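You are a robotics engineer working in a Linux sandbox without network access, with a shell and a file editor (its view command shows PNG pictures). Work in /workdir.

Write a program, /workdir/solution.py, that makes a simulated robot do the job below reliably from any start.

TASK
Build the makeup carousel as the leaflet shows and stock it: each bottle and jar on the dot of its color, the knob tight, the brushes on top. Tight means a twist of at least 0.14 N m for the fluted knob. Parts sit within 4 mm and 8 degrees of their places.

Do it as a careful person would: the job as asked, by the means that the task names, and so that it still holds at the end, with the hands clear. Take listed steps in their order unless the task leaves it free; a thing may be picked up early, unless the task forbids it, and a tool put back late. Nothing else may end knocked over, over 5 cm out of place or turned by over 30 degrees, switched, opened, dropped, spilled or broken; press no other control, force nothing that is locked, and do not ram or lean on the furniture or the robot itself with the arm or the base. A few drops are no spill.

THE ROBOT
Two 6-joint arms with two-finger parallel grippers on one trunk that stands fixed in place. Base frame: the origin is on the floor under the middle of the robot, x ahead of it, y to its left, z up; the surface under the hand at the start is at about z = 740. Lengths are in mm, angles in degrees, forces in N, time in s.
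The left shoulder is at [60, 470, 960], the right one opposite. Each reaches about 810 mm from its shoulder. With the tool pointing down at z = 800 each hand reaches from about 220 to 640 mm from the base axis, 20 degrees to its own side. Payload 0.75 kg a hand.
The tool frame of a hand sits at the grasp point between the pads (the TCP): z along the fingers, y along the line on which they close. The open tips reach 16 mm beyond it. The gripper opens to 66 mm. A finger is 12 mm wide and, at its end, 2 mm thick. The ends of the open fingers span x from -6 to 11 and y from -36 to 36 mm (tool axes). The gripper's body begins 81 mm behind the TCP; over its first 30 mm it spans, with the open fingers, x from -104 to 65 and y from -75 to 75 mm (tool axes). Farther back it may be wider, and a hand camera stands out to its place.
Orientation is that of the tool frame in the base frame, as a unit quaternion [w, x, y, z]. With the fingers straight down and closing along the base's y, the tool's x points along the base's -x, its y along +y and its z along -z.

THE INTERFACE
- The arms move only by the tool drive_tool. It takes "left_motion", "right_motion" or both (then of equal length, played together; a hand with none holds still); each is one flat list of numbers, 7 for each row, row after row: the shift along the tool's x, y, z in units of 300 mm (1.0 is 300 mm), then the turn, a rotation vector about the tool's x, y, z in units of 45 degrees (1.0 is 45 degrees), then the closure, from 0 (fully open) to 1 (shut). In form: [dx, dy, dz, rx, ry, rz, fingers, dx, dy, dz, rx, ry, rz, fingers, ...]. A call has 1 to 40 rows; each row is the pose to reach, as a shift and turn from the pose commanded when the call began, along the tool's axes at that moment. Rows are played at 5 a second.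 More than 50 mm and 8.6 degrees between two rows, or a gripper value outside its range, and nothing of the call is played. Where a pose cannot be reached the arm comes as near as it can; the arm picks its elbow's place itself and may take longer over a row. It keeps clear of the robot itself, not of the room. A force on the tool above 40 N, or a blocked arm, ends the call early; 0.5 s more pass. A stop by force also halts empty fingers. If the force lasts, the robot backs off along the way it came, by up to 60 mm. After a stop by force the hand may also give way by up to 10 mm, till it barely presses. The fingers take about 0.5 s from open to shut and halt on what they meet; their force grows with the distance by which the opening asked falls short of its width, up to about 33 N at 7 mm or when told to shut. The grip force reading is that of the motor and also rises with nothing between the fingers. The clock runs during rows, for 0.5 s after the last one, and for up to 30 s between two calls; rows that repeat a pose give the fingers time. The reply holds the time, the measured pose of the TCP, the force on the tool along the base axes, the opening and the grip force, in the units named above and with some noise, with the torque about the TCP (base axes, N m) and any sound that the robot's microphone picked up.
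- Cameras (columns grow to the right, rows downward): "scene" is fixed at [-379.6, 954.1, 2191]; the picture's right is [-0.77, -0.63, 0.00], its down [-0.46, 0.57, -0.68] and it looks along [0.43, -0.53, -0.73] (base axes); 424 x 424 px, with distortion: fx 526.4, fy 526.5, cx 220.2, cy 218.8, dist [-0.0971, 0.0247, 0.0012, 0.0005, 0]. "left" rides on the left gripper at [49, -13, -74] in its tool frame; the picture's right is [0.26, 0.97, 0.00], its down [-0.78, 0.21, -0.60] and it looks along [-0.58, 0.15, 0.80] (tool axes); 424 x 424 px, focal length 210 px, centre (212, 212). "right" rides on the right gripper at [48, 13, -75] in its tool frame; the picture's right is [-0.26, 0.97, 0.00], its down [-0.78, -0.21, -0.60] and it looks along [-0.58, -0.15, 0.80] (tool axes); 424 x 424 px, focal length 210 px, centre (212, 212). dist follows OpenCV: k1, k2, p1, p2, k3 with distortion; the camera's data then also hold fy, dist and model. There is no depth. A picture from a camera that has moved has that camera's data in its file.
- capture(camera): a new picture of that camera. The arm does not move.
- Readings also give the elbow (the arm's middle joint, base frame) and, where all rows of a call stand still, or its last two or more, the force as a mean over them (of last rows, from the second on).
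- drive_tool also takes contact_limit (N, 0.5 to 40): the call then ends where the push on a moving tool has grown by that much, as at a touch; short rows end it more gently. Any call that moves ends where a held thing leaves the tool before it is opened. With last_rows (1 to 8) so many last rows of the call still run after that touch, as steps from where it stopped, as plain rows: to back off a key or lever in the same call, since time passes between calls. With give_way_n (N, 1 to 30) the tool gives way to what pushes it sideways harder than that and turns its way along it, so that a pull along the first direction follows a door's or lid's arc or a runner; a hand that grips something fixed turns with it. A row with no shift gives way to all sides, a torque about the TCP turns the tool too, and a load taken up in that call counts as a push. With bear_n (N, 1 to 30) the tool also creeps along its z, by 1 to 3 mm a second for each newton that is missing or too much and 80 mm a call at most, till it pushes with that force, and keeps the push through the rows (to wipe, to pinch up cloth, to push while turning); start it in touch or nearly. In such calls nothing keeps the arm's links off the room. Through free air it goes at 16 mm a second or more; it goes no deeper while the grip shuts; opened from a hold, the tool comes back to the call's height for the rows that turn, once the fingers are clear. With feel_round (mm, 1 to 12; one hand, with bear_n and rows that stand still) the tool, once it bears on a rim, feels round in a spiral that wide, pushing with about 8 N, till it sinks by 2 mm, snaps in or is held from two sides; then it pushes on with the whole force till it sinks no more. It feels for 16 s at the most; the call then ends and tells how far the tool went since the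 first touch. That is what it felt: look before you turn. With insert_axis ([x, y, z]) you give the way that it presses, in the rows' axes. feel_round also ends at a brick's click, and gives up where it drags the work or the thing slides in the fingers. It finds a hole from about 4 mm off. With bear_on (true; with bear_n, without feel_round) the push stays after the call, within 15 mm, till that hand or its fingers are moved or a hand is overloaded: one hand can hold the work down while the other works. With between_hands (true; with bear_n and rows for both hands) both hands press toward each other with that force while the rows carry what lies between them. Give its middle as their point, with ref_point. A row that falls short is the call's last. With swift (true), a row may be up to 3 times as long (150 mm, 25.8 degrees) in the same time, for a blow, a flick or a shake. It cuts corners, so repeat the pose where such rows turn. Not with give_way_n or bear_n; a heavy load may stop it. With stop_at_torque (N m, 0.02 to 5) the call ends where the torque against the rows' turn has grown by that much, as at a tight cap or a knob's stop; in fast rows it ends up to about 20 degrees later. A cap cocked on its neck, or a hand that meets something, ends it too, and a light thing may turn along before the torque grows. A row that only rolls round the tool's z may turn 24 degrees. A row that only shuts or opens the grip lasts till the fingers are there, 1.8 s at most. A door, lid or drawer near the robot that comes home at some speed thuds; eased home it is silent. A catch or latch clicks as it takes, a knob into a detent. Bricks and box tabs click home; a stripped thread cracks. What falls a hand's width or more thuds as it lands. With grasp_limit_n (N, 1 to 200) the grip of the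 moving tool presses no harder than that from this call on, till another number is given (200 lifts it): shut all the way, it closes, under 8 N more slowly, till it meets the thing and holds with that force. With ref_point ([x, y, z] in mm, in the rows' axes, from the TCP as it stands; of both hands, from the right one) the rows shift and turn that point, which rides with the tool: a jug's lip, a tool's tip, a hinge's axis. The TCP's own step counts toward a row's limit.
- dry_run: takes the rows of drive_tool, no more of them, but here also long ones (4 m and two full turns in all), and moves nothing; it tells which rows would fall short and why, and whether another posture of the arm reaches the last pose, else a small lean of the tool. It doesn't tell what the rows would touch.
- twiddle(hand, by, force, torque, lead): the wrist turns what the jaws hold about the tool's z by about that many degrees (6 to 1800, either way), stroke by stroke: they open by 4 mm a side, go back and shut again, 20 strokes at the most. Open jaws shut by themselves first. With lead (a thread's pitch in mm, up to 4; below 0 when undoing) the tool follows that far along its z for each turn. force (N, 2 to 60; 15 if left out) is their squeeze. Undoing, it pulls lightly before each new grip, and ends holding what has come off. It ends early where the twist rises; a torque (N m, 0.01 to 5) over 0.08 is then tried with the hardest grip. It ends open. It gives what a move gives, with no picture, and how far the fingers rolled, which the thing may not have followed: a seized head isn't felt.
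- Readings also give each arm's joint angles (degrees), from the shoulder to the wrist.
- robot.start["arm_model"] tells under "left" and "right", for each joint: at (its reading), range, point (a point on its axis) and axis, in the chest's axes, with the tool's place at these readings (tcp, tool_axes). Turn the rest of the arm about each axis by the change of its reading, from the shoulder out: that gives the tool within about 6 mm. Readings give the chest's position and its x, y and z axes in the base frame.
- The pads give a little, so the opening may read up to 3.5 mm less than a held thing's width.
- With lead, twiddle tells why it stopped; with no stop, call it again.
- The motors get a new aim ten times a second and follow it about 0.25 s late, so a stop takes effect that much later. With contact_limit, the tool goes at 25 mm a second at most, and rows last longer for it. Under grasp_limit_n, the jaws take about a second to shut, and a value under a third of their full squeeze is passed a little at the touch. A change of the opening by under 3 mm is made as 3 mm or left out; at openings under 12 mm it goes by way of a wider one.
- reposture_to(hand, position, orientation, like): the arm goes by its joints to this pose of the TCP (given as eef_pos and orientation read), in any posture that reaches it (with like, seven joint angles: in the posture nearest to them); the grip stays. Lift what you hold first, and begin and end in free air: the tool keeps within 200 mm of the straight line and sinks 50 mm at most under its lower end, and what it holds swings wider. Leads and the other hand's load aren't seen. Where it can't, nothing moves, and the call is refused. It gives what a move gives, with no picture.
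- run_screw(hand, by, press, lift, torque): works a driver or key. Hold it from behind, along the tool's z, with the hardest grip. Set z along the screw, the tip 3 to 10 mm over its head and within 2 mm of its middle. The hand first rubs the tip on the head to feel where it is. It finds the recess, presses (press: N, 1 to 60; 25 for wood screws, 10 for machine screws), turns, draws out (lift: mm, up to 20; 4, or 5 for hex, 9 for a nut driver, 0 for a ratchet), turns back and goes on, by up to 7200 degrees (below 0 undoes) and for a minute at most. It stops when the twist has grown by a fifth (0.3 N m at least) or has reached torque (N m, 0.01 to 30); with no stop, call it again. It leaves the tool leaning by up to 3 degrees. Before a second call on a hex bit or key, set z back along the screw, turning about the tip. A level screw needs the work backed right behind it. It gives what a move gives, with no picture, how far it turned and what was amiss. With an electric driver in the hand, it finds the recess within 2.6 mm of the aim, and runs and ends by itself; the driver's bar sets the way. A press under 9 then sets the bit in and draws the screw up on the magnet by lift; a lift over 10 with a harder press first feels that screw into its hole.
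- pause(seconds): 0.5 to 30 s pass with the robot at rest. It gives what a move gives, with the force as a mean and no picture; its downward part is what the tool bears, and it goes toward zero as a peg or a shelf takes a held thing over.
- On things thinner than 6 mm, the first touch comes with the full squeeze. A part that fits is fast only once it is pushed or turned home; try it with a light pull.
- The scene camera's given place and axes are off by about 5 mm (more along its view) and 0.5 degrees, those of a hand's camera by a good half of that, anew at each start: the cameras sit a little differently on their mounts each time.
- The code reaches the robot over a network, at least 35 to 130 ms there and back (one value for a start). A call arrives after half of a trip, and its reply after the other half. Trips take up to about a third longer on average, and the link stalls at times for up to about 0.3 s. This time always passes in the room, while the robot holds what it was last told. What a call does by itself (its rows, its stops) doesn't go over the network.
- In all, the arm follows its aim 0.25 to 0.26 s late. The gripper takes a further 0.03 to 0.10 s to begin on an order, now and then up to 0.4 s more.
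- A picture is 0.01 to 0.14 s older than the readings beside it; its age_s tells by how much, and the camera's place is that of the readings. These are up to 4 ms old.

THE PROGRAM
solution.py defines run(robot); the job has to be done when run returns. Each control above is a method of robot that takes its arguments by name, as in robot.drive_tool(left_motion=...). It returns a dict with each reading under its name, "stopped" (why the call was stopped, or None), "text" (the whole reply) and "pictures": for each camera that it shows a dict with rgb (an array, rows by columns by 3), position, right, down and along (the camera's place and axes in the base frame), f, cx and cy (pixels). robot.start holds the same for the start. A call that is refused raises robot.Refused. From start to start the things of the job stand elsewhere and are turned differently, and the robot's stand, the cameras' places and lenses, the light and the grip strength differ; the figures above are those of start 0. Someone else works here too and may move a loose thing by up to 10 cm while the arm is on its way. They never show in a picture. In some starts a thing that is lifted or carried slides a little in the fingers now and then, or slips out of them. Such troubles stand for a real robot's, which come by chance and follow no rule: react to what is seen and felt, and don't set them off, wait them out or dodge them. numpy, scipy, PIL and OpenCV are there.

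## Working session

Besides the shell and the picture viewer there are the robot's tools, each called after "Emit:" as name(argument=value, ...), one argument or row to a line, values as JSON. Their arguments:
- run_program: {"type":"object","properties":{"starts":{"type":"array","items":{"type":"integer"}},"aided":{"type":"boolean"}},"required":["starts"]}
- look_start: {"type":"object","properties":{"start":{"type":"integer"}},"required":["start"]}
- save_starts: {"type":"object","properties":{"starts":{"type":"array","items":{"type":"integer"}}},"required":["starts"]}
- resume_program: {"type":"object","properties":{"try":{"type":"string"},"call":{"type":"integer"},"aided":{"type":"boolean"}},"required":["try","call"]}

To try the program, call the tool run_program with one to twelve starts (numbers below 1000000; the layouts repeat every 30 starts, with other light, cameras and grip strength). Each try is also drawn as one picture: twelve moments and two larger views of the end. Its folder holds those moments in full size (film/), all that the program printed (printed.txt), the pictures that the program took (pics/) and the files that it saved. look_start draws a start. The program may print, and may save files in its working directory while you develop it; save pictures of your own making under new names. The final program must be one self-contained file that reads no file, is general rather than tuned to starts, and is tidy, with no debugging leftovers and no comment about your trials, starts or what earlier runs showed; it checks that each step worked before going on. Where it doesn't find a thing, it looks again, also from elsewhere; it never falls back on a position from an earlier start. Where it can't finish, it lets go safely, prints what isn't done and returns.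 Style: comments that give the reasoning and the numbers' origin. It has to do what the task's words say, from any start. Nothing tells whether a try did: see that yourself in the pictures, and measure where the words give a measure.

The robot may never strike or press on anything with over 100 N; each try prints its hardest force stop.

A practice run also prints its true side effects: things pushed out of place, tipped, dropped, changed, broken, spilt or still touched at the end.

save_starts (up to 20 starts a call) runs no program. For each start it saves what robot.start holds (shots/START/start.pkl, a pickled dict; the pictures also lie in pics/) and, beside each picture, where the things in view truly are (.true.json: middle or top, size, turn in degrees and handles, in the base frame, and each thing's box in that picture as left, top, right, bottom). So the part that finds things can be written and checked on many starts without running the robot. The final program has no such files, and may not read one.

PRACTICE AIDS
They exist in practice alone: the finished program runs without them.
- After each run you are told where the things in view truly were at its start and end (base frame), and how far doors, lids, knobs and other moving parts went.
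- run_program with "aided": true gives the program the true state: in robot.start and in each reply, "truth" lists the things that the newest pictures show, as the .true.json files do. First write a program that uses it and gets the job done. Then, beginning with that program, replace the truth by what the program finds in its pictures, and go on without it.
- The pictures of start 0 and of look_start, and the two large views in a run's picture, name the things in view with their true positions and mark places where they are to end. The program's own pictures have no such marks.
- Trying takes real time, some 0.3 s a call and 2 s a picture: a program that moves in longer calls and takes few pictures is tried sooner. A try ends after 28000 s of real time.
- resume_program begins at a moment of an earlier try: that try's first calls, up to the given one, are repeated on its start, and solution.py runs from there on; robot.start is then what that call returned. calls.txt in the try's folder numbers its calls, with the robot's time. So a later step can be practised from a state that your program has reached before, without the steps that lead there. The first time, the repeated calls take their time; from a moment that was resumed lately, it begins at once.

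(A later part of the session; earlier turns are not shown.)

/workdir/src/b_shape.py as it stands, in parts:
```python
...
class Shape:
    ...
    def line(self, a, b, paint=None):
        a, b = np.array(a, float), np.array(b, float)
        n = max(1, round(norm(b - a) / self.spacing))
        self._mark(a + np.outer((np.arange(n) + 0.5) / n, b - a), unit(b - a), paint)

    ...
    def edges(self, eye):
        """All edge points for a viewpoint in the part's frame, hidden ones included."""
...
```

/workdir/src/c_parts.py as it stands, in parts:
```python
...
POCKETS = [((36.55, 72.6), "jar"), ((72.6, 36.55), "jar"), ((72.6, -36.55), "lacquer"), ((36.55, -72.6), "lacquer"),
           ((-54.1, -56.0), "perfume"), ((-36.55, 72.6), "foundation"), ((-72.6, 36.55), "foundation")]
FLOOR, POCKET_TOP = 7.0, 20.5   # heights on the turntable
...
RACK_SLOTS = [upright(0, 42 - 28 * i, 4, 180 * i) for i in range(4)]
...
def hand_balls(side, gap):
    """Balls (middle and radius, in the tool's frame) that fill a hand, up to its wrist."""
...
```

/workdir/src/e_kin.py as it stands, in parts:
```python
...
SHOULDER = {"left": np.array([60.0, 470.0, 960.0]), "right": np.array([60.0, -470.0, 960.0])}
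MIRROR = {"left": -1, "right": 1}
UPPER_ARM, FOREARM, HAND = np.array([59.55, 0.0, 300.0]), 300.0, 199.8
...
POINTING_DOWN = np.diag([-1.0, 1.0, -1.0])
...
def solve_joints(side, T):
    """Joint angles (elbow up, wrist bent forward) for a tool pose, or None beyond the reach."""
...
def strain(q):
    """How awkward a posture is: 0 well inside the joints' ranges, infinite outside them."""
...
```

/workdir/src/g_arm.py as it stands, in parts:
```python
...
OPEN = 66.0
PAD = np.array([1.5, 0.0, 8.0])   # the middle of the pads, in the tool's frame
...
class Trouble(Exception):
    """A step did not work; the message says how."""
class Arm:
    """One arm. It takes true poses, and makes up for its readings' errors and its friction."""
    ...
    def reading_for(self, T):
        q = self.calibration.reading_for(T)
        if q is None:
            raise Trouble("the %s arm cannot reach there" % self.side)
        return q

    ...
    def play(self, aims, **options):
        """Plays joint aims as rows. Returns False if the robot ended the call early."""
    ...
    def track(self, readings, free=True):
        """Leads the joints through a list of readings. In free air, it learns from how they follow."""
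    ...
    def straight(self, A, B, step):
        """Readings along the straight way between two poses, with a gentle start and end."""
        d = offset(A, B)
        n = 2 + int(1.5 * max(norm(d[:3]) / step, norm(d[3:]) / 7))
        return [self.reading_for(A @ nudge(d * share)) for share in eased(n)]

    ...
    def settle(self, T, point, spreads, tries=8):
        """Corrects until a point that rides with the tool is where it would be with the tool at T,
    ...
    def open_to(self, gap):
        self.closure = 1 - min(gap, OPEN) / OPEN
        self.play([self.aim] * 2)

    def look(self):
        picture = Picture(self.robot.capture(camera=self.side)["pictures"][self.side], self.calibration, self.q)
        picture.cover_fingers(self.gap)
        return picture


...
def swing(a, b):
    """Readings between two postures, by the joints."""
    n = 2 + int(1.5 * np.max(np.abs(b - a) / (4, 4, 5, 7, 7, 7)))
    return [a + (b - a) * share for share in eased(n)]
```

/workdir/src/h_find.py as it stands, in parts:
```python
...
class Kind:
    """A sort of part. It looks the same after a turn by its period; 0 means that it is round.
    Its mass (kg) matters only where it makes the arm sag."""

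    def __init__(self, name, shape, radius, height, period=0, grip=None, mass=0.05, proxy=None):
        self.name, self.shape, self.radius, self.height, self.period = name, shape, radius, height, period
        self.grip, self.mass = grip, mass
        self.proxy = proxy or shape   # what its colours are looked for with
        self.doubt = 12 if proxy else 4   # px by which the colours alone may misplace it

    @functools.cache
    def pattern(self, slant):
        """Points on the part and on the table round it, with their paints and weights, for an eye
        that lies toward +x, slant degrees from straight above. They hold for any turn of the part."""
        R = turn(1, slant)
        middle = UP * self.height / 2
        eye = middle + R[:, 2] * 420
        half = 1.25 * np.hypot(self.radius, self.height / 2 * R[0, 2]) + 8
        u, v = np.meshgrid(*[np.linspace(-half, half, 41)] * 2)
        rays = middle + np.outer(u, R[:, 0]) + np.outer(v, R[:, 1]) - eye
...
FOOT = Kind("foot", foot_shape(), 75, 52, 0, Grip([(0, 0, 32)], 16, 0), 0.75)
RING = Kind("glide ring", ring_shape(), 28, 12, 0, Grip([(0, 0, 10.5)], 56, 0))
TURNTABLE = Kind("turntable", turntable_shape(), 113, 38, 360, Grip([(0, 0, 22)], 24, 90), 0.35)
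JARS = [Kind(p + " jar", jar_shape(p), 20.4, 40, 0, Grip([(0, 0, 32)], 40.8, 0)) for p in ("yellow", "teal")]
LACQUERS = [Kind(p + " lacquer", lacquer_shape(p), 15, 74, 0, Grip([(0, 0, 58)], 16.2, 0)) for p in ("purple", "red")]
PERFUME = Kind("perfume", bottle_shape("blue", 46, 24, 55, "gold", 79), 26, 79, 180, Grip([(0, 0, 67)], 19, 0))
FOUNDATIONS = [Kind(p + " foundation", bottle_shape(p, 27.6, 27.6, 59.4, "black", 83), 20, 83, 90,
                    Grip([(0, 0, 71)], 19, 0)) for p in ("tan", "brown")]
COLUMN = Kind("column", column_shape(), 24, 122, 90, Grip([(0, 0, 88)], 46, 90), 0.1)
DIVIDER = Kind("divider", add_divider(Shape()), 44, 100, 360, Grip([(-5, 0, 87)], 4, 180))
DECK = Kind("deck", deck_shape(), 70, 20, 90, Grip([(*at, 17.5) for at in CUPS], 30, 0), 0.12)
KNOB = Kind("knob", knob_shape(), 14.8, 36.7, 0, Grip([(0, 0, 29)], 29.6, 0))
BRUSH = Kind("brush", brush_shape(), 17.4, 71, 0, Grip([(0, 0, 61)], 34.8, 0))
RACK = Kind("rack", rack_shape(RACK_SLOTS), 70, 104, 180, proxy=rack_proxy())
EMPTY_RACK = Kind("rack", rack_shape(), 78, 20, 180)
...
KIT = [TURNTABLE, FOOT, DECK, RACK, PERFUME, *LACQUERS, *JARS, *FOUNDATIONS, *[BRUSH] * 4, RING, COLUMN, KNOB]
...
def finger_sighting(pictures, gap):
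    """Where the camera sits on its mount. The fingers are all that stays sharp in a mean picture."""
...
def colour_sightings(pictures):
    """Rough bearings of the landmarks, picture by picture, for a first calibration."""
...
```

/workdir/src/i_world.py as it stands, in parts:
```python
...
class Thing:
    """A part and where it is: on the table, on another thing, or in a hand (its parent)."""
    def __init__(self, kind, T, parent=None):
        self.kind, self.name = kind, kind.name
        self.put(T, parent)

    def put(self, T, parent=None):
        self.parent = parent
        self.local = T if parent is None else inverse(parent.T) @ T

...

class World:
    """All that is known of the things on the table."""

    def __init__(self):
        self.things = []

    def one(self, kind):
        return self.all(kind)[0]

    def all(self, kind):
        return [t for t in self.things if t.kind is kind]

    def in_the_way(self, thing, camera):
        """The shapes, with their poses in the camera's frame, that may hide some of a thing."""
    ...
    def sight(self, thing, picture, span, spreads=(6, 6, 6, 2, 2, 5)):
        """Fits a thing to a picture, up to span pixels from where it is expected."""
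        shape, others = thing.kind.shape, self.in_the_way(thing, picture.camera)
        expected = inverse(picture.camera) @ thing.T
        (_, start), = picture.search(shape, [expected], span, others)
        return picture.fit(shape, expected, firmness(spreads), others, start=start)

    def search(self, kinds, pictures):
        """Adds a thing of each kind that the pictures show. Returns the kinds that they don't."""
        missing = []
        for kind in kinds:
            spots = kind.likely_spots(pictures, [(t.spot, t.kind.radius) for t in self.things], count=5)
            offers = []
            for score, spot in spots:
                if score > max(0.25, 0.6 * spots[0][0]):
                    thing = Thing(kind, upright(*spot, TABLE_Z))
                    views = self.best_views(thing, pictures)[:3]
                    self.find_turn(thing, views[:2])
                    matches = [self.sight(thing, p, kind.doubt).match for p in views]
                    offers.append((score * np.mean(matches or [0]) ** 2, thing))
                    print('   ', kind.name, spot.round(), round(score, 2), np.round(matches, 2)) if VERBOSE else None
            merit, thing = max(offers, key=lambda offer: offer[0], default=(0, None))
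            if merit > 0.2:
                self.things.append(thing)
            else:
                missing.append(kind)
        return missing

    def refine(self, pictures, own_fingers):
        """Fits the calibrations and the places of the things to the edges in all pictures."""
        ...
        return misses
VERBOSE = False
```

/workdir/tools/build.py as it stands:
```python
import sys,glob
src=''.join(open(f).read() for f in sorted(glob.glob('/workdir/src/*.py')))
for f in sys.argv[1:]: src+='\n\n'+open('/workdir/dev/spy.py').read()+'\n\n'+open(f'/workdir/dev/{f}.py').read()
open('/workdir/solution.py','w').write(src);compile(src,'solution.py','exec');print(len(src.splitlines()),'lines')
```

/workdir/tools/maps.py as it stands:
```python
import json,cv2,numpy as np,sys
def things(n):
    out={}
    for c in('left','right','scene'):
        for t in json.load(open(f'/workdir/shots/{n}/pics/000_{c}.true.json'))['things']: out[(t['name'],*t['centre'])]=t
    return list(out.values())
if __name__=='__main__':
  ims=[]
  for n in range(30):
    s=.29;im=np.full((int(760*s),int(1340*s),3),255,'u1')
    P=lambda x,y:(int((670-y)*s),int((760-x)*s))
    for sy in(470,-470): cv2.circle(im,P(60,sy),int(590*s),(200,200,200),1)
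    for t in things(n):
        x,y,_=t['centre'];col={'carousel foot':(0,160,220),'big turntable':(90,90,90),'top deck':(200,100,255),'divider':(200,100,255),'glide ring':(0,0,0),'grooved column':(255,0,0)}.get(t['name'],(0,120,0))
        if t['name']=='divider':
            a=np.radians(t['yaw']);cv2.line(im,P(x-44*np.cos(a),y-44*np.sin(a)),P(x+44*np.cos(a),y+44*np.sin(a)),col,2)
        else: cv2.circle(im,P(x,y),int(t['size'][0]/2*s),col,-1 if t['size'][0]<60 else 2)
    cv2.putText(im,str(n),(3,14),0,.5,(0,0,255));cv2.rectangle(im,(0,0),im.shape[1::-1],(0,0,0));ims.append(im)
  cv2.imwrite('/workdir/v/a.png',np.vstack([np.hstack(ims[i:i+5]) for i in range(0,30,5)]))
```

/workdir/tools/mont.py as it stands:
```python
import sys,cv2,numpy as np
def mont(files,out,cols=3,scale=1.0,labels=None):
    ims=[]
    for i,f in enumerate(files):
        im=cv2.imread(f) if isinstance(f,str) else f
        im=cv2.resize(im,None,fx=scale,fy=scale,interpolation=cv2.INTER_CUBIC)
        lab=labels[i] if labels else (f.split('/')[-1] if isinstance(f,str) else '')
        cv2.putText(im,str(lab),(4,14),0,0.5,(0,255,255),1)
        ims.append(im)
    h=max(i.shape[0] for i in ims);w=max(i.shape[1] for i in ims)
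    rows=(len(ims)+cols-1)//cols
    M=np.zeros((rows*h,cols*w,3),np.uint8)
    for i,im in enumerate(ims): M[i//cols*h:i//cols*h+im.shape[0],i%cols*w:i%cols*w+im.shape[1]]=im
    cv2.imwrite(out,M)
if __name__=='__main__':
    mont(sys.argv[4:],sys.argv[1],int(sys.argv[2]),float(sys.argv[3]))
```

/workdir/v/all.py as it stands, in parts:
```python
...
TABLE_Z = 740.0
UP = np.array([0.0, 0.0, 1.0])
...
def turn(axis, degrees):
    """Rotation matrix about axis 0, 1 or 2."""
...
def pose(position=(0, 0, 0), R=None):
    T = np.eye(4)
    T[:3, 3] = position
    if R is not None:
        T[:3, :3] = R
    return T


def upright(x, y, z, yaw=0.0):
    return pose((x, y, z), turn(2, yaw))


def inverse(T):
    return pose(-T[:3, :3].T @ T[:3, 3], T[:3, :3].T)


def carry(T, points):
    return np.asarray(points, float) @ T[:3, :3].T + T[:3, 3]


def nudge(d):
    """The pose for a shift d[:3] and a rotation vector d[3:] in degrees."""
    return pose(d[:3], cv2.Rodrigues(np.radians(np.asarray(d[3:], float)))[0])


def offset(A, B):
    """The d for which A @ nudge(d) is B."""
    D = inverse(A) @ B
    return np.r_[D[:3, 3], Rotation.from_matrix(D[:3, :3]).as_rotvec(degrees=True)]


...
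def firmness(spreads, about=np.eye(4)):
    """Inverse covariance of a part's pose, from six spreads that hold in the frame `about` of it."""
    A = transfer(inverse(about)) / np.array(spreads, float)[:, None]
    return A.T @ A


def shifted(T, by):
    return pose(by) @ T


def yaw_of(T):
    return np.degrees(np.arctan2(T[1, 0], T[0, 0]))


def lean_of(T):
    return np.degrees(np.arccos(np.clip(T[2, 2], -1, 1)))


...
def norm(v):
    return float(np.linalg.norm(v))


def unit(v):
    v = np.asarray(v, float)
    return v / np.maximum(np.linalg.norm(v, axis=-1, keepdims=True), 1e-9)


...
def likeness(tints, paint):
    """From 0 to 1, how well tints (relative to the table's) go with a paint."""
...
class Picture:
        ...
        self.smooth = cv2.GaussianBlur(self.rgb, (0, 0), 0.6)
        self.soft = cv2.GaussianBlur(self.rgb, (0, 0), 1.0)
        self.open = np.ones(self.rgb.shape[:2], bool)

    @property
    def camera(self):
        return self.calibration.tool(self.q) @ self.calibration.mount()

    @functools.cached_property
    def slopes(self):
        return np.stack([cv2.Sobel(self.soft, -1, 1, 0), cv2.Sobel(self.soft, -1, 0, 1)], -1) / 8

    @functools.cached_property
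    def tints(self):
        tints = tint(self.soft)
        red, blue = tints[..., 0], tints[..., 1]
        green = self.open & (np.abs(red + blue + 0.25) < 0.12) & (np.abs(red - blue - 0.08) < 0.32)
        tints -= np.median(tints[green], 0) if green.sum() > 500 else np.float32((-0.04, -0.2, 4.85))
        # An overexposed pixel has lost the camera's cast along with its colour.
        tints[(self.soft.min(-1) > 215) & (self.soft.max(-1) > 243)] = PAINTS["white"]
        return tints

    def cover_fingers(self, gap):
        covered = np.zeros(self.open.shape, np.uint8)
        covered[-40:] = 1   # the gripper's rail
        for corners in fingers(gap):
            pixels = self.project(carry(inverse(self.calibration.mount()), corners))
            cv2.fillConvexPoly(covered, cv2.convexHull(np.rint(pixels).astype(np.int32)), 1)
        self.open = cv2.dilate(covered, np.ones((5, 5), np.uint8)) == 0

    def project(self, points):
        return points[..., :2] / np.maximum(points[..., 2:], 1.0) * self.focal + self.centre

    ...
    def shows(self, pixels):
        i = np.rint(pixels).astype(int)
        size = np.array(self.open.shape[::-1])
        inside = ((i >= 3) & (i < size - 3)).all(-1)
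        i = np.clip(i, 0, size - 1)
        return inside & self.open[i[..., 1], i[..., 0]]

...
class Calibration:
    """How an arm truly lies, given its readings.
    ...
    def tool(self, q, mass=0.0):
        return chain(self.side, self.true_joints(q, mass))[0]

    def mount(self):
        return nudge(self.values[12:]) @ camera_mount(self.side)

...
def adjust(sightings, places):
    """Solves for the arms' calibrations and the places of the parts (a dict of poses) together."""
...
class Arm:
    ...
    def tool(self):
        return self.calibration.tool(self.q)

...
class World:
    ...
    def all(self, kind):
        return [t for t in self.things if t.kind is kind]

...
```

```bash
cd /workdir; python3 - <<'E'
p='src/i_world.py';s=open(p).read()
s=s.replace("                    print('   ', kind.name, spot.round(), round(score, 2), np.round(matches, 2)) if VERBOSE else None\n",'').replace('VERBOSE = False\n','').replace('VERBOSE = False','')
s=s.replace('''class World:
    """All that is known of the things on the table."""

    def __init__(self):
        self.things = []
''','''class Table:
    """Where the table top is bare, as two pictures at least show, and where something tall stands."""
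    CELL = 5.0
    CORNER = np.array([100.0, -850.0])

    def __init__(self, pictures, things):
        cells = np.moveaxis(np.mgrid[:170, :340], 0, -1) * self.CELL + self.CORNER
        votes = np.zeros(cells.shape[:2], int)
        for p in pictures:
            points = carry(inverse(p.camera), np.insert(cells, 2, TABLE_Z, axis=-1))
            pixels = p.project(points)
            shown = p.shows(pixels) & (points[..., 2] > 50)
            u, v = np.moveaxis(np.rint(pixels).astype(int) * shown[..., None], -1, 0)
            votes += shown & (likeness(p.tints[v, u], "table") > 0.5)
        known = np.any([np.linalg.norm(cells - t.spot, axis=-1) < t.kind.radius + 12 for t in things], 0)
        speck = np.ones((3, 3), np.uint8)
        other = cv2.morphologyEx((~known & (votes < 2)).astype(np.uint8), cv2.MORPH_OPEN, speck)
        # Toward the robot the table just ends. Elsewhere the leaflet or a wall stands in the way.
        tall = (~known & (votes < 1) & ((cells[..., 0] > 480) | (cells[..., 1] < -560))).astype(np.uint8)
        tall = cv2.morphologyEx(tall, cv2.MORPH_OPEN, np.ones((7, 7), np.uint8))
        self.bare, self.open = (cv2.distanceTransform(1 - m, cv2.DIST_L2, 5) * self.CELL for m in (other, tall))

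    def read(self, layer, points):
        i = np.clip(np.rint((points[..., :2] - self.CORNER) / self.CELL).astype(int), 0, np.array(layer.shape) - 1)
        return layer[i[..., 0], i[..., 1]]

    def room(self, spots):
        """How far the table reaches round each spot."""
        return self.read(self.bare, spots)

    def distance(self, points):
        """How far points are from the leaflet (270 high), the walls and the robot's own stand."""
        x, y, z = points.T
        standing = np.where(y < -560, self.read(self.open, points), np.maximum(self.read(self.open, points), z - 1020))
        plate = np.maximum(x - 172, z - 835)
        bases = np.maximum(np.hypot(x - 60, np.abs(y) - 470) - 80, z - 1020)
        return np.minimum.reduce([standing, plate, bases])


class World:
    """All that is known of the things on the table."""

    def __init__(self):
        self.things = []
        self.table = None

    def loose(self):
        return [t for t in self.things if t.parent is None]

    def clearance(self, balls, apart=(), enough=30.0):
        """The least distance between balls and anything but the table top and the things apart."""
        least = min(enough, (self.table.distance(balls[:, :3]) - balls[:, 3]).min())
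        for thing in self.things:
            if thing not in apart:
                middle, radius = thing.ball
                near = balls[np.linalg.norm(balls[:, :3] - middle, axis=1) - balls[:, 3] < radius + least]
                if len(near):
                    gaps = thing.kind.shape.distance(carry(inverse(thing.T), near[:, :3])) - near[:, 3]
                    least = min(least, gaps.min())
        return least
''')
s=s.replace('''        self.kind, self.name = kind, kind.name
        self.put(T, parent)
''','''        self.kind, self.name = kind, kind.name
        self.seat = None
        self.put(T, parent)
''')
s=s.replace('''class Table:''','''class Seat:
    """A place where a part is to go: its pose on a host (None for the table), after what turn the
    part fits again (0: any), and how far above the seat it first meets its guide."""

    def __init__(self, host, local, period=0, entry=0.0):
        self.host, self.local, self.period, self.entry = host, local, period, entry

    @property
    def T(self):
        return self.local if self.host is None else self.host.T @ self.local


class Table:''')
s=s.rstrip()+'''

    def unpack_rack(self):
        """From now on, the dividers are things of their own."""
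        rack = self.one(RACK)
        rack.kind = EMPTY_RACK
        self.things += [Thing(DIVIDER, rack.T @ slot, rack) for slot in RACK_SLOTS]
'''
open(p,'w').write(s)
p='src/h_find.py';s=open(p).read()
s=s.replace('''    @functools.cache
    def pattern''','''    @functools.cached_property
    def balls(self):
        """Points all over it, as balls without a radius."""
        points = self.shape.edges(np.array([1e4, 0, 0]))[:, :3]
        low = points * (1, 1, 0)
        points = np.vstack([points, low, low * 0.5])
        _, first = np.unique(np.rint(points / (4 + self.radius / 7)), axis=0, return_index=True)
        return np.c_[points[first], np.zeros(len(first))]

    @functools.cache
    def pattern''')
open(p,'w').write(s)
E
cat > src/j_plan.py <<'E'


# ------------------------------------------------------------------------------- planning

TRAVEL_Z = TABLE_Z + 145   # over the tallest loose thing, wherever someone may have put it
TILTS = (0, 10, 20, 28, 36, -12, -24)

# A way to move a thing: the arm, the tool's pose in the thing's frame, how far the fingers open
# to take it, and the seat.
Plan = collections.namedtuple("Plan", "cost arm grasp opening seat")


def leaning(position, yaw, tilt):
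    """A tool that points down, and tilt degrees toward yaw. Its camera is on the opposite side."""
    return pose(position, turn(2, yaw) @ turn(1, -tilt) @ POINTING_DOWN)


def turns(period):
    return range(0, 360, period or 15)


def moved_balls(T, balls):
    return np.c_[carry(T, balls[:, :3]), balls[:, 3]]


def raised(T, by):
    return shifted(T, UP * by)


def within_reach(side, T):
    """The pose T, drawn toward the shoulder as far as the arm needs."""
    wrist = T[:3, 3] - T[:3, 2] * HAND - SHOULDER[side]
    excess = norm(wrist[:2]) - np.sqrt(max(590 ** 2 - wrist[2] ** 2, 0))
    return shifted(T, -max(excess, 0) * unit(wrist * (1, 1, 0)))


class Planner:
    """Chooses grasps and ways that the arms can reach and that touch nothing."""

    def __init__(self, world, arms):
        self.world, self.arms = world, arms

    def clearance(self, arm, q, gap, apart=(), load=None):
        """The room round an arm in a posture, and round its load (kind, pose in the tool's frame)."""
        balls = arm.balls(q, gap)
        # The fingertips may come close to the table top; the rest of the hand may not.
        body = balls[balls[:, 3] > 0]
        least = min((body[:, 2] - body[:, 3]).min() - TABLE_Z, balls[:, 2].min() - TABLE_Z + 10)
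        if load:
            balls = np.vstack([balls, moved_balls(arm.calibration.tool(q) @ load[1], load[0].balls)])
        for other in self.arms:
            if other is not arm:
                theirs = other.balls(other.q, other.gap)
                apart_by = np.linalg.norm(balls[:, None, :3] - theirs[:, :3], axis=-1) - balls[:, 3:] - theirs[:, 3]
                least = min(least, apart_by.min() - 10)
        return min(least, self.world.clearance(balls, apart))

    def posture_cost(self, arm, T, lift):
        """How awkward it is for an arm to come straight down to T from lift mm above."""
        return sum(strain(arm.calibration.reading_for(raised(T, by))) for by in (0, lift))

    def crowding(self, arm, T, gap, apart):
        """How close the hand comes to other things on its way down to T, as a cost."""
        room = min(self.clearance(arm, arm.reading_for(raised(T, by)), gap, apart) for by in (0, 20, 45))
        return np.inf if room < 2.5 else 3 * max(0, 1 - room / 14) ** 2

    def lift_over(self, seat):
        return max(TRAVEL_Z - seat.T[2, 3], seat.entry + 20)

    def plan(self, thing, seats, arms=None, lift=None):
        """The cheapest way to take a thing to one of the seats, or None. With lift, the thing
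        only rises so far."""
        grip, options = thing.kind.grip, []
        opening = min(OPEN, grip.width + (13 if thing.kind is DIVIDER else 22))
        known = {}

        def cached(function, arm, T, *more):
            key = (function, arm, *np.round(T[:3].ravel(), 2), more[0])
            if key not in known:
                known[key] = function(arm, T, *more)
            return known[key]

        for arm, point, yaw, tilt in itertools.product(arms or self.arms, grip.points, turns(grip.period), TILTS):
            grasp = leaning(point, yaw, tilt) @ pose(-PAD)
            T = thing.T @ grasp
            # A tool that leans backward hides the seat from its camera.
            cost = (tilt / (40 if tilt > 0 else 18)) ** 2
            cost += self.posture_cost(arm, T, lift or max(TRAVEL_Z - thing.T[2, 3], 25))
            if cost < np.inf:
                for seat in seats:
                    for end in (seat.T @ upright(0, 0, 0, by) @ grasp for by in turns(seat.period)):
                        total = cost + 1.5 * cached(self.posture_cost, arm, end, lift or self.lift_over(seat))
                        if total < np.inf:
                            options.append((Plan(total, arm, grasp, opening, seat), T, end))
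        best = None
        for plan, T, end in sorted(options, key=lambda option: option[0].cost):
            if best and plan.cost >= best.cost:
                break
            cost = plan.cost + cached(self.crowding, plan.arm, T, opening, [thing])
            if cost < (best.cost if best else np.inf):
                cost += cached(self.crowding, plan.arm, end, grip.width + 9, [thing])
                if cost < (best.cost if best else np.inf):
                    best = plan._replace(cost=cost)
        return best

    def best_turn(self, arm, seat, lift=None):
        """The seat, turned so that the arm best brings what it holds there."""
        thing, offers = arm.held, []
        for by in turns(seat.period):
            turned = Seat(seat.host, seat.local @ upright(0, 0, 0, by), seat.period, seat.entry)
            T = turned.T @ inverse(thing.local)
            cost = 1.5 * self.posture_cost(arm, T, lift or self.lift_over(seat))
            if cost < np.inf:
                offers.append((cost + self.crowding(arm, T, thing.kind.grip.width + 9, [thing]), turned))
        cost, turned = min(offers, key=lambda offer: offer[0], default=(np.inf, None))
        return turned if cost < np.inf else None

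    def route(self, arm, goal):
        """Readings that take an arm, with what it holds, up, over everything and down to a pose."""
        load = arm.held and (arm.held.kind, arm.held.local)
        lowest = hand_balls(arm.side, round(arm.gap))
        lowest = np.vstack([lowest, moved_balls(load[1], load[0].balls)]) if load else lowest

        def room(q):
            return self.clearance(arm, q, arm.gap, [arm.held], load)

        def over(T, height):
            balls = moved_balls(T, lowest)
            return within_reach(arm.side, raised(T, max(0, height - (balls[:, 2] - balls[:, 3]).min())))

        offers = []
        for height in TRAVEL_Z + np.array([0, 30, 60, 95, 130]):
            a, b = over(arm.T, height), over(goal, height)
            across = swing(arm.reading_for(a), arm.reading_for(b))
            readings = across
            if norm(offset(arm.T, a)) > 4:
                readings = arm.straight(arm.T, a, 30) + readings
            if norm(offset(b, goal)) > 0.1:
                readings = readings + arm.straight(b, goal, 30)
            between = [(p + q) / 2 for p, q in zip(across, across[1:])]
            offers.append((min(room(q) for q in across + between), readings))
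            if offers[-1][0] > 14:
                break
        least, readings = max(offers, key=lambda offer: offer[0])
        if least < 4:
            raise Trouble("no free way for the %s arm" % arm.side)
        return readings

    def free_spots(self, thing, keep_clear=()):
        """Spots on the bare table, each with the room between the thing there and anything else.
        keep_clear lists further (spot, radius)."""
        spots = np.mgrid[220:660:15.0, -640:640:15.0].reshape(2, -1).T
        others = [(t.spot, t.kind.radius) for t in self.world.loose() if t is not thing]
        room = np.min([np.linalg.norm(spots - at, axis=1) - radius for at, radius in [*others, *keep_clear]], 0)
        room = np.minimum(room, self.world.table.room(spots) + 15) - thing.kind.radius
        return spots[room > 28], room[room > 28]
E
cat > src/k_hands.py <<'E'


# ------------------------------------------------------------------------------ handling

def rest_pose(side):
    return leaning((300, -470 * MIRROR[side], 1080), 0, 0)


# The right hand's views for the survey (x, y, z, yaw, tilt), mirrored for the left one. They
# cover the table between them, and differ in every joint, which the calibration needs.
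VIEWS = ((260, -440, 1030, 15, -10), (420, -480, 1090, 105, -20), (480, -500, 1090, 90, -10),
         (400, -500, 1040, -30, 0), (360, -380, 1060, 15, -20), (340, -260, 1030, 15, -20),
         (460, -180, 1060, -60, -10), (360, -60, 1000, 60, -10), (260, -100, 1030, 30, -10))


class Hands:
    """Looks for things, picks them up and sets them down."""

    def __init__(self, robot):
        self.world = World()
        self.arms = [Arm(robot, "left"), Arm(robot, "right")]
        self.planner = Planner(self.world, self.arms)

    def tour(self, arm):
        """Pictures of an arm's half of the table, taken from high above anything on it."""
        s, pictures = MIRROR[arm.side], []
        for x, y, z, yaw, tilt in VIEWS:
            arm.track(swing(arm.q, arm.reading_for(leaning((x, y * s, z), yaw * s, tilt))))
            pictures.append(arm.look())
        arm.track(swing(arm.q, arm.reading_for(rest_pose(arm.side))))
        return pictures

    def survey(self):
        """Calibrates both arms and finds the kit. Returns the pictures."""
        for arm in self.arms:
            arm.track(swing(arm.q, arm.reading_for(rest_pose(arm.side))))
        tours = [self.tour(arm) for arm in self.arms]
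        own_fingers = [finger_sighting(tour, OPEN) for tour in tours]
        adjust(own_fingers, {})
        pictures = tours[0] + tours[1]
        for p in pictures:
            p.cover_fingers(OPEN)
        sightings, places = colour_sightings(pictures)
        adjust(own_fingers + sightings, places)
        missing = self.world.search(KIT, pictures)
        if missing:
            raise Trouble("not found: " + ", ".join(kind.name for kind in missing))
        self.world.refine(pictures, own_fingers)
        self.world.table = Table(pictures, self.world.things)
        self.world.unpack_rack()
        return pictures

    def travel(self, arm, T):
        for other in self.arms:
            if other is not arm and not other.held and norm(other.T[:2, 3] - rest_pose(other.side)[:2, 3]) > 40:
                other.track(self.planner.route(other, rest_pose(other.side)))
        arm.track(self.planner.route(arm, T))

    def spot(self, thing, picture, span=3):
        """Corrects the place of a thing that stands on the table. Returns whether it was seen."""
        fit = self.world.sight(thing, picture, span, (6, 6, 0.15, 0.1, 0.1, 4))
        T = picture.camera @ fit.T
        self.log("spot", thing.name, T[:3, 3] - thing.T[:3, 3], round(fit.match, 2), round(fit.visible, 2))
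        if fit.match > 0.55:
            thing.put(upright(*T[:2, 3], thing.T[2, 3], yaw_of(T)), thing.parent)
        return fit.match > 0.55

    def pick(self, thing, plan):
        arm, grip = plan.arm, thing.kind.grip
        depth = thing.kind.height - grip.points[0][2] + 9   # of the fingertips under its top
        self.travel(arm, raised(thing.T @ plan.grasp, max(depth + 50, TRAVEL_Z - (thing.T @ plan.grasp)[2, 3] + 17)))
        if arm.gap < OPEN - 3:
            arm.open_to(OPEN)
        self.spot(thing, arm.look(), 8)
        arm.line(raised(thing.T @ plan.grasp, depth + 12))
        self.spot(thing, arm.look(), 5)
        if plan.opening < OPEN - 3:
            arm.open_to(plan.opening)
        T = thing.T @ plan.grasp
        arm.line(raised(T, depth + 3), 8)
        arm.line(T, 8)
        arm.settle(T, PAD, (1.2, 1.2, 1.3, 2, 2, 2), 4)
        arm.closure = 1.0
        arm.play([arm.aim] * 2)
        self.log("grip", arm.gap, offset(T, arm.T))
        if abs(arm.gap - grip.width + 1) > 3:
            raise Trouble("missed the " + thing.name)
        # The fingers have centred it between them, and squared it up if it has flat sides.
        in_hand = inverse(arm.T) @ thing.T
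        point = carry(inverse(nudge(np.zeros(6))) @ plan.grasp, PAD)
        miss = carry(in_hand, point) - PAD
        in_hand = pose(miss * (1, 0, 1)) @ inverse(plan.grasp)
        thing.parent, thing.local, thing.seat, arm.held = arm, in_hand, None, thing

    def see_held(self, arm, picture):
        thing = arm.held
        back = inverse(arm.calibration.mount())
        expected = back @ thing.local
        about = inverse(thing.local) @ pose(PAD)
        fits = [picture.fit(thing.kind.shape, expected, firmness(s, about), reaches=(6, 4, 3, 2, 1.5, 1.5))
                for s in ((0.7, 0.4, 0.2, 0.5, 1.5, 1.5), (5, 2, 5, 2, 8, 5))]
        for f in fits:
            self.log("held", offset(expected @ about, f.T @ about), round(f.match, 2), round(f.visible, 2))
        fit = fits[fits[1].match > fits[0].match + 0.1]
        if fit.match > 0.5:
            thing.local = inverse(back) @ fit.T
        return fit.match > 0.5

    def release(self, arm, seat):
        thing = arm.held
        T = thing.T
        arm.open_to(thing.kind.grip.width + 9)
        arm.held = None
        if seat.host is None:
            thing.put(upright(*T[:2, 3], TABLE_Z, yaw_of(T)))
        else:
            thing.put(seat.T, seat.host)
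            thing.seat = seat
        arm.line(raised(arm.T, thing.kind.height - thing.kind.grip.points[0][2] + 30), 12)
E
cat > dev/spy.py <<'E'
import pickle, time, io, os, sys
np.set_printoptions(linewidth=200,suppress=True,precision=2)
class Spy:
    def __init__(s,robot):
        s._r=robot;s.start=robot.start;s.Refused=robot.Refused;s.log=[('start',{},robot.start)];s.base=0
    def __getattr__(s,name):
        f=getattr(s._r,name)
        def call(**kw):
            r=f(**kw);s.log.append((name,kw,r));return r
        return call
    @property
    def n(s): return s.base+len(s.log)-1
    def dump(s,**extra): pickle.dump(dict(log=s.log,base=s.base,**extra),open('log.pkl','wb'))
def _kinds():
    return {('%s%d'%(k.name,k is EMPTY_RACK)):k for k in KIT+[DIVIDER,EMPTY_RACK]}
def save_state(obj,robot):
    class P(pickle.Pickler):
        def persistent_id(s,o):
            if o is robot: return 'robot'
            if isinstance(o,Kind): return '%s%d'%(o.name,o is EMPTY_RACK)
            if isinstance(o,type) and globals().get(o.__name__) is o and o.__module__==Kind.__module__: return 'class '+o.__name__
    f=io.BytesIO();P(f).dump(obj);return f.getvalue()
def load_state(b,robot):
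    class U(pickle.Unpickler):
        def persistent_load(s,k): return robot if k=='robot' else globals()[k[6:]] if k.startswith('class ') else _kinds()[k]
    return U(io.BytesIO(b)).load()
E
cat > dev/e3.py <<'E'
def run(robot):
    robot=Spy(robot);Hands.log=lambda s,*a:print(robot.n,*a);h=Hands(robot);states={};t0=time.time()
    def mark(k): states[k]=(robot.n,save_state(h,robot));print('MARK',k,robot.n,round(time.time()-t0))
    try:
        h.survey();mark('survey');w=h.world;foot=w.one(FOOT)
        def fit(thing,seat,host):
            plan=h.planner.plan(thing,[seat]);arm=plan.arm;print(thing.name,arm.side,round(plan.cost,2),lean_of(plan.grasp).round())
            h.pick(thing,plan);seat=h.planner.best_turn(arm,seat);at=lambda by:raised(seat.T@inverse(thing.local),by)
            h.travel(arm,at(seat.entry+25));p=arm.look();h.see_held(arm,p);h.spot(host,p,4)
            tip=thing.local[:3,3];e=lambda:(thing.T[:3,3]-seat.T[:3,3])
            for i in range(12):
                arm.line(at(seat.entry+4),8);arm.settle(at(seat.entry+4),tip,(.8,.8,2,1.5,1.5,2),3);a=e()
                arm.line(at(seat.entry-5),4,free=False);print(' peck',a,e(),arm.reply[arm.side+'_force'])
                if e()[2]<seat.entry-2.5: break
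            arm.line(at(-2),6,free=False);print(' down',e(),arm.reply[arm.side+'_force'])
            h.release(arm,seat);p=arm.look();print(' after',offset(seat.T,p.camera@w.sight(thing,p,2).T));mark(thing.name)
        ring=w.one(RING);tt=w.one(TURNTABLE)
        fit(ring,Seat(foot,upright(0,0,12.5),0,39.5),foot)
        fit(tt,Seat(foot,upright(0,0,24.5),0,27.5),foot)
        for k,i in((JARS[0],0),(JARS[1],1),(LACQUERS[0],2),(LACQUERS[1],3),(PERFUME,4),(FOUNDATIONS[0],5)):
            fit(w.one(k),Seat(tt,upright(*POCKETS[i][0],FLOOR),k.period,13.5),tt)
    finally: robot.dump(states=states)
E
python3 tools/build.py e3; cd tools;python3 -c "
import maps
for t in maps.things(3): print(t['name'],t['centre'])"
```

```text
1593 lines
carousel foot [396.0, 32.0, 766.0]
glide ring [212.0, -146.0, 746.0]
big turntable [439.0, 253.0, 759.0]
nail lacquer [423.0, -485.0, 777.0]
nail lacquer [385.0, -288.0, 777.0]
balm jar [352.0, -118.0, 760.0]
balm jar [247.0, -40.0, 760.0]
foundation bottle [428.0, -92.0, 781.0]
foundation bottle [388.0, -197.0, 781.0]
perfume bottle [516.0, -491.0, 779.0]
grooved column [209.0, 247.0, 801.0]
divider [582.0, -317.0, 794.0]
divider [567.0, -340.0, 794.0]
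divider [552.0, -364.0, 794.0]
divider [537.0, -388.0, 794.0]
top deck [565.0, -159.0, 750.0]
```

```bash
cd /workdir; cat >> src/j_plan.py <<'E'

    def parking(self, thing, keep_clear, arms):
        """Seats on the table, the best first, from which all the arms named can take a thing."""
        spots, room = self.free_spots(thing, keep_clear)
        costs = np.maximum(0, 1 - room / 70) * 3 + np.linalg.norm(spots - thing.spot, axis=1) / 400
        reach = np.array([np.linalg.norm(spots - SHOULDER[arm.side][:2], axis=1) for arm in arms])
        costs += (np.maximum(0, reach - 540) ** 2 + np.maximum(0, 280 - reach) ** 2).sum(0) / 60 ** 2
        seats = []
        for spot in spots[np.argsort(costs)]:
            if all(norm(spot - seat.T[:2, 3]) > 40 for seat in seats) and len(seats) < 8:
                seats.append(Seat(None, upright(*spot, TABLE_Z)))
        return seats

    def site(self):
        """Where to build: a spot that both arms reach well and that few things have to leave.
        Returns it, the discs that are to stay clear, and the things that stand in them."""
        foot, offers = self.world.one(FOOT), []
        for spot in [foot.spot, *np.mgrid[310:480:10.0, -160:100:10.0].reshape(2, -1).T]:
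            left, right = (norm(spot - SHOULDER[side][:2]) for side in ("left", "right"))
            # The right arm sets most parts and needs to point straight down over the middle.
            cost = (max(0, right - 520) / 22) ** 2 + (max(0, left - 580) / 35) ** 2
            if spot[0] < 310 or cost > 25 or self.world.table.room(spot) < FOOT.radius - 5:
                continue
            lane = np.linspace(foot.spot, spot, 12)
            blockers = []
            for t in self.world.loose():
                beside_lane = np.linalg.norm(lane - t.spot, axis=1).min() - t.kind.radius - FOOT.radius
                beside_rim = norm(spot - t.spot) - t.kind.radius - TURNTABLE.radius
                # The ring and the turntable are gone by the time the carousel is wide. The knob
                # and the brushes are taken from beside it when it is tall.
                needed = -np.inf if t.kind in (RING, TURNTABLE) else 45 if t.kind in (KNOB, BRUSH) else 22
                if t is not foot and (beside_lane < 8 + t.kind.height / 8 or beside_rim < needed):
                    blockers.append(t)
                    cost += {EMPTY_RACK: np.inf, TURNTABLE: 6, DECK: 3}.get(t.kind, 1)
            discs = [(at, FOOT.radius) for at in lane] + [(spot, TURNTABLE.radius + 25)]
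            offers.append((cost + norm(spot - foot.spot) / 300, spot, discs, blockers))
        cost, *choice = min(offers, key=lambda offer: offer[0], default=(np.inf,))
        if cost == np.inf:
            raise Trouble("no room for the carousel within reach of both arms")
        return choice
E
cat > tools/t10.py <<'E'
from lib import *
import maps
class FakeArm(Arm):
    def __init__(s,side):
        s.side=side;s.calibration=Calibration(side);s.held=None;s.gap=66;s.q=solve_joints(side,rest_pose(side))
class FakeTable(Table):
    def __init__(s,near):
        c=np.moveaxis(np.mgrid[:170,:340],0,-1)*5.+s.CORNER;s.bare=np.minimum(c[...,0]-near,c[...,1]+640);s.open=c[...,1]+660
def fake(n):
    w=World();by=collections.defaultdict(list)
    for t in maps.things(n): by[t['name']].append(upright(*t['centre'][:2],740,t['yaw']))
    for name,kinds in {'carousel foot':[FOOT],'glide ring':[RING],'big turntable':[TURNTABLE],'top deck':[DECK],'grooved column':[COLUMN],'perfume bottle':[PERFUME],'balm jar':JARS[::-1],'nail lacquer':LACQUERS[::-1],'foundation bottle':FOUNDATIONS,'kabuki brush':[BRUSH]*4}.items():
        w.things+=[Thing(k,T) for k,T in zip(kinds,by[name])]
    w.things.append(Thing(RACK,upright(*np.mean([T[:2,3] for T in by['divider']],0),740,yaw_of(by['divider'][0]))));w.unpack_rack()
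    w.table=FakeTable(min(t.spot[0]-t.kind.radius for t in w.things)-35);arms=[FakeArm('left'),FakeArm('right')];return w,arms,Planner(w,arms)
if __name__=='__main__':
  for n in range(30):
    w,arms,pl=fake(n);t0=time.time();spot,discs,bl=pl.site();f=w.one(FOOT);o=[]
    for t in bl:
        for seat in pl.parking(t,discs,arms[1:] if t.spot[1]<50 else arms[:1]):
            p=pl.plan(t,[seat])
            if p: t.put(seat.T);break
        o.append(f'{t.name[-8:]}:{p and p.arm.side[0]}{p and round(p.cost,1)}')
    p=pl.plan(f,[Seat(None,upright(*spot,740))],lift=20)
    print(n,f.spot.astype(int),spot.astype(int),[round(norm(spot-SHOULDER[s][:2])) for s in SHOULDER],p and (p.arm.side,round(p.cost,1)),*o,round(time.time()-t0,1))
E
cd tools; python3 t10.py
```

```text
0 [556 -73] [340 -40] [582, 513] ('right', 0.3) column:r0.0 teal jar:r0.1 0.3
1 [383 127] [360 -30] [583, 533] ('left', 0.1) llow jar:r0.1  lacquer:r0.1 0.5
2 [576  60] [340 -30] [573, 522] ('left', 0.5) ide ring:l0.3  lacquer:r0.0 undation:r0.0 0.8
3 [396  32] [310  10] [524, 541] ('left', 0.0) teal jar:r0.1 llow jar:r0.1 0.6
4 [497  -5] [340 -30] [573, 522] ('right', 0.3) teal jar:l0.1 0.3
5 [512 113] [380 -40] [602, 536] ('left', 0.2) teal jar:r0.1  lacquer:r0.0  lacquer:r0.1 0.7
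6 [423  30] [350 -40] [587, 519] ('left', 0.1) teal jar:r0.1  lacquer:r0.0 undation:r0.0 0.7
7 [425  47] [330 -30] [568, 516] ('left', 0.1) llow jar:r0.1 0.4
8 [607 108] [360 -30] [583, 533] ('left', 0.5) ide ring:r0.4  lacquer:r0.3  lacquer:r0.7 0.6
9 [425 112] [340 -30] [573, 522] ('left', 0.1) ide ring:r0.2 teal jar:r0.1 0.7
10 [517  90] [340 -30] [573, 522] ('left', 0.1) ide ring:r0.6 teal jar:l0.1  lacquer:r0.0 0.9
11 [465  92] [310   0] [532, 532] ('left', 0.0) ide ring:r0.5 0.5
12 [418  81] [310 -20] [550, 515] ('left', 0.0) ide ring:r0.2 column:r0.2  lacquer:r0.0 0.8
13 [449 133] [330 -50] [586, 499] ('left', 0.1) ide ring:r0.5 llow jar:r0.0 undation:l0.0 0.9
14 [499  75] [320 -20] [555, 520] ('left', 0.1)  lacquer:r0.0 undation:r0.1 0.5
15 [498  78] [310  10] [524, 541] ('left', 0.1) column:l0.0 perfume:l0.0 0.4
16 [495 176] [310 -30] [559, 506] ('left', 0.0) ide ring:r0.2 teal jar:l0.1 undation:l0.0 0.9
17 [396 140] [320 -20] [555, 520] ('left', 0.0) deck:r0.1  lacquer:r0.0 undation:r0.0 1.4
18 [491  51] [330 -30] [568, 516] ('left', 0.1) llow jar:r0.1 0.3
19 [538 103] [320 -20] [555, 520] ('left', 0.1) ide ring:r0.2 teal jar:l0.1 0.6
20 [499 155] [320 -20] [555, 520] ('left', 0.0) ide ring:r0.6 undation:r0.0 undation:r0.0 0.8
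21 [543 269] [330 -10] [551, 533] ('left', 0.0) ide ring:l0.2 perfume:r0.0  lacquer:r0.1 0.7
22 [532 119] [340 -30] [573, 522] ('left', 0.1) ide ring:r0.2 teal jar:l0.0  lacquer:r0.1 0.8
23 [522  45] [340 -40] [582, 513] ('left', 0.3) ide ring:r0.2  lacquer:r0.0 undation:r0.1 0.9
24 [396  90] [370 -40] [597, 530] ('left', 0.1) deck:r0.0 1.4
25 [450 112] [340 -30] [573, 522] ('left', 0.1)  lacquer:r0.0  lacquer:r0.0 undation:r0.0 undation:r0.0 0.8
26 [508  69] [340 -30] [573, 522] ('left', 0.1) ide ring:r0.5 perfume:r0.0  lacquer:r0.2 0.8
27 [501 115] [310 -20] [550, 515] ('left', 0.0) ide ring:r0.3 perfume:l0.0 teal jar:r0.1 0.9
28 [527  46] [320 -20] [555, 520] ('left', 0.3) ide ring:r0.4 teal jar:r0.0 undation:r0.0 0.8
29 [446 -60] [340 -30] [573, 522] ('right', 0.0) column:r0.2  lacquer:l0.1 0.4
```

```bash
cd /workdir; cat >> src/k_hands.py <<'E'

    def at(self, arm, seat, height):
        """The tool's pose that holds its load so far above a seat."""
        return raised(seat.T @ inverse(arm.held.local), height)

    def lower(self, arm, seat):
        """Lowers the load until the seat bears it."""
        for depth in (2, 4, 7):
            arm.line(self.at(arm, seat, -depth), 6, free=False)
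            height = arm.held.T[2, 3] - seat.T[2, 3]
            self.log("lowered", depth, round(height, 1), arm.reply[arm.side + "_force"])
            if height < 0.7:
                break
        return height

    def set_down(self, arm, seat):
        seat = self.planner.best_turn(arm, seat)
        self.travel(arm, self.at(arm, seat, 25))
        self.see_held(arm, arm.look())
        arm.line(self.at(arm, seat, 6), 10)
        self.lower(arm, seat)
        self.release(arm, seat)

    def stow(self, thing, keep_clear, arms):
        for seat in self.planner.parking(thing, keep_clear, arms):
            plan = self.planner.plan(thing, [seat])
            if plan:
                self.pick(thing, plan)
                self.set_down(plan.arm, seat)
                return
        raise Trouble("no place to put the " + thing.name)

    def move_foot(self, spot):
        foot, seat = self.world.one(FOOT), Seat(None, upright(*spot, TABLE_Z))
        plan = self.planner.plan(foot, [seat], lift=20)
        arm = plan.arm
        self.pick(foot, plan)
        seat = self.planner.best_turn(arm, seat, lift=20)
        arm.line(raised(arm.T, 22), 6, free=False)
        self.log("lifted", foot.T[:3, 3], arm.aim - arm.q)
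        arm.line(self.at(arm, seat, 18), 15)
        self.log("carried", foot.T[:3, 3], arm.aim - arm.q)
        self.lower(arm, seat)
        self.release(arm, seat)
        self.spot(foot, arm.look(), 6)
E
cat > dev/e3.py <<'E'
def run(robot):
    robot=Spy(robot);Hands.log=lambda s,*a:print(robot.n,*a);h=Hands(robot);states={};t0=time.time()
    def mark(k): states[k]=(robot.n,save_state(h,robot));print('MARK',k,robot.n,round(time.time()-t0))
    try:
        h.survey();mark('survey');w=h.world;foot=w.one(FOOT)
        spot,discs,bl=h.planner.site()
        for t in bl: print('stow',t.name);h.stow(t,discs,h.arms[1:] if t.spot[1]<50 else h.arms[:1])
        h.move_foot(spot);mark('foot')
        def fit(thing,seat,host):
            plan=h.planner.plan(thing,[seat]);arm=plan.arm;print(thing.name,arm.side,round(plan.cost,2),lean_of(plan.grasp).round())
            h.pick(thing,plan);seat=h.planner.best_turn(arm,seat);at=lambda by:raised(seat.T@inverse(thing.local),by)
            h.travel(arm,at(seat.entry+25));p=arm.look();h.see_held(arm,p);h.spot(host,p,4)
            tip=thing.local[:3,3];e=lambda:(thing.T[:3,3]-seat.T[:3,3])
            for i in range(12):
                arm.line(at(seat.entry+4),8);arm.settle(at(seat.entry+4),tip,(.8,.8,2,1.5,1.5,2),3);a=e()
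                arm.line(at(seat.entry-5),4,free=False);print(' peck',a,e(),arm.reply[arm.side+'_force'])
                if e()[2]<seat.entry-2.5: break
            h.lower(arm,seat)
            h.release(arm,seat);p=arm.look();print(' after',offset(seat.T,p.camera@w.sight(thing,p,2).T));mark(thing.name)
        ring=w.one(RING);tt=w.one(TURNTABLE)
        fit(ring,Seat(foot,upright(0,0,12.5),0,39.5),foot)
        fit(tt,Seat(foot,upright(0,0,24.5),0,27.5),foot)
        for k,i in((JARS[0],0),(JARS[1],1),(LACQUERS[0],2),(LACQUERS[1],3),(PERFUME,4),(FOUNDATIONS[0],5)):
            fit(w.one(k),Seat(tt,upright(*POCKETS[i][0],FLOOR),k.period,13.5),tt)
    finally: robot.dump(states=states)
E
python3 tools/build.py e3
```

```text
1681 lines
```

Emit:
run_program(
  starts=[7],
  aided=true,
)

```text
start 7: the program crashed; ended at 223 s after 107 calls; force stops 0; side effects: none; picture: runs/016_start7/film.png
truly, at the start (base frame, mm): carousel foot middle [425.0, 47.0, 766.0], turned -71.0 degrees; glide ring middle [399.0, -121.0, 746.0], turned -58.0 degrees; big turntable middle [465.0, 392.0, 759.0], turned -164.0 degrees; nail lacquer middle [244.0, -393.0, 777.0], turned 179.0 degrees; nail lacquer middle [373.0, -419.0, 777.0], turned 89.0 degrees; balm jar middle [278.0, -216.0, 760.0], turned -48.0 degrees; balm jar middle [277.0, -53.0, 760.0], turned -126.0 degrees; foundation bottle middle [467.0, -453.0, 781.0], turned -69.0 degrees; foundation bottle middle [572.0, 151.0, 781.0], turned -144.0 degrees; perfume bottle middle [398.0, -243.0, 779.0], turned 176.0 degrees; grooved column middle [254.0, 163.0, 801.0], turned 26.0 degrees; divider middle [468.0, -303.0, 794.0], turned -3.0 degrees; divider middle [467.0, -331.0, 794.0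], turned 177.0 degrees; divider middle [465.0, -359.0, 794.0], turned -3.0 degrees; divider middle [464.0, -387.0, 794.0], turned 177.0 degrees; top deck middle [569.0, -159.0, 750.0], turned -7.0 degrees
truly, at the end (base frame, mm): carousel foot middle [328.0, -31.0, 766.0], turned -72.0 degrees; glide ring middle [399.0, -121.0, 746.0], turned -58.0 degrees; big turntable middle [465.0, 392.0, 759.0], turned -164.0 degrees; nail lacquer middle [244.0, -393.0, 777.0], turned 179.0 degrees; nail lacquer middle [373.0, -419.0, 777.0], turned 89.0 degrees; balm jar middle [278.0, -216.0, 760.0], turned -48.0 degrees; balm jar middle [343.0, -519.0, 760.0], turned -30.0 degrees; foundation bottle middle [467.0, -453.0, 781.0], turned -69.0 degrees; foundation bottle middle [572.0, 151.0, 781.0], turned -144.0 degrees; perfume bottle middle [398.0, -243.0, 779.0], turned 176.0 degrees; divider middle [468.0, -303.0, 794.0], turned -3.0 degrees; divider middle [467.0, -331.0, 794.0], turned 177.0 degrees; divider middle [465.0, -359.0, 794.0], turned -3.0 degrees; divider middle [464.0, -387.0, 794.0], turned 177.0 degrees; top deck middle [569.0, -159.0, 750.0], turned -7.0 degrees; kabuki brush middle [489.0, 201.0, 775.0], turned 165.0 degrees
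MARK survey 49 75
stow yellow jar
52 spot yellow jar [-0.03  1.25 -0.05] 0.71 0.65
54 spot yellow jar [-0.24 -0.08 -0.13] 0.73 0.66
59 grip 39.7 [-0.48  1.19 -0.16 -0.44  0.19  0.09]
63 held [-0.53  0.11  0.16  0.26 -1.39 -0.4 ] 0.91 0.51
63 held [-0.78  0.01  1.07  0.47 -1.34 -0.52] 0.94 0.51
65 lowered 2 0.8 [-8.3, 2.5, 11.6]
66 lowered 4 0.5 [-3.5, 0.2, 22.8]
stow brush
73 spot brush [ 0.08 -0.45 -0.02] 0.97 0.42
75 spot brush [ 0.2  -0.1  -0.04] 0.87 0.47
81 grip 32.9 [-1.42  0.53  0.8  -0.14 -0.04  0.01]
84 held [-1.23 -0.12 -0.05 -0.2  -0.21 -0.04] 0.91 0.42
84 held [-0.18 -0.44 -3.78 -0.4  -0.57 -0.02] 0.95 0.41
86 lowered 2 0.0 [-1.9, 1.2, 8.0]
92 spot foot [ 0.6  -0.38  0.25] 0.86 0.79
94 spot foot [2.05 0.4  0.4 ] 0.71 0.63
100 grip 15.4 [-0.07 -0.02  0.83 -0.06  0.23  0.26]
101 lifted [424.16  48.29 745.26] [-0.02 -4.2  -0.28  0.49 -0.18 -0.01]
102 carried [333.4  -30.76 763.38] [-0.37 -0.22 -0.37  0.68 -0.46 -0.52]
103 lowered 2 1.2 [1.4, -1.5, -1.0]
104 lowered 4 0.2 [0.4, -0.4, 2.0]
107 spot foot [-0.12  0.72  0.31] 0.75 0.57
MARK foot 107 156
Traceback (most recent call last):
  File "solution.py", line 1677, in run
    fit(ring,Seat(foot,upright(0,0,12.5),0,39.5),foot)
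    ~~~^^^^^^^^^^^^^^^^^^^^^^^^^^^^^^^^^^^^^^^^^^^^^^^
  File "solution.py", line 1666, in fit
    plan=h.planner.plan(thing,[seat]);arm=plan.arm;print(thing.name,arm.side,round(plan.cost,2),lean_of(plan.grasp).round())
                                          ^^^^^^^^
AttributeError: 'NoneType' object has no attribute 'arm'
```

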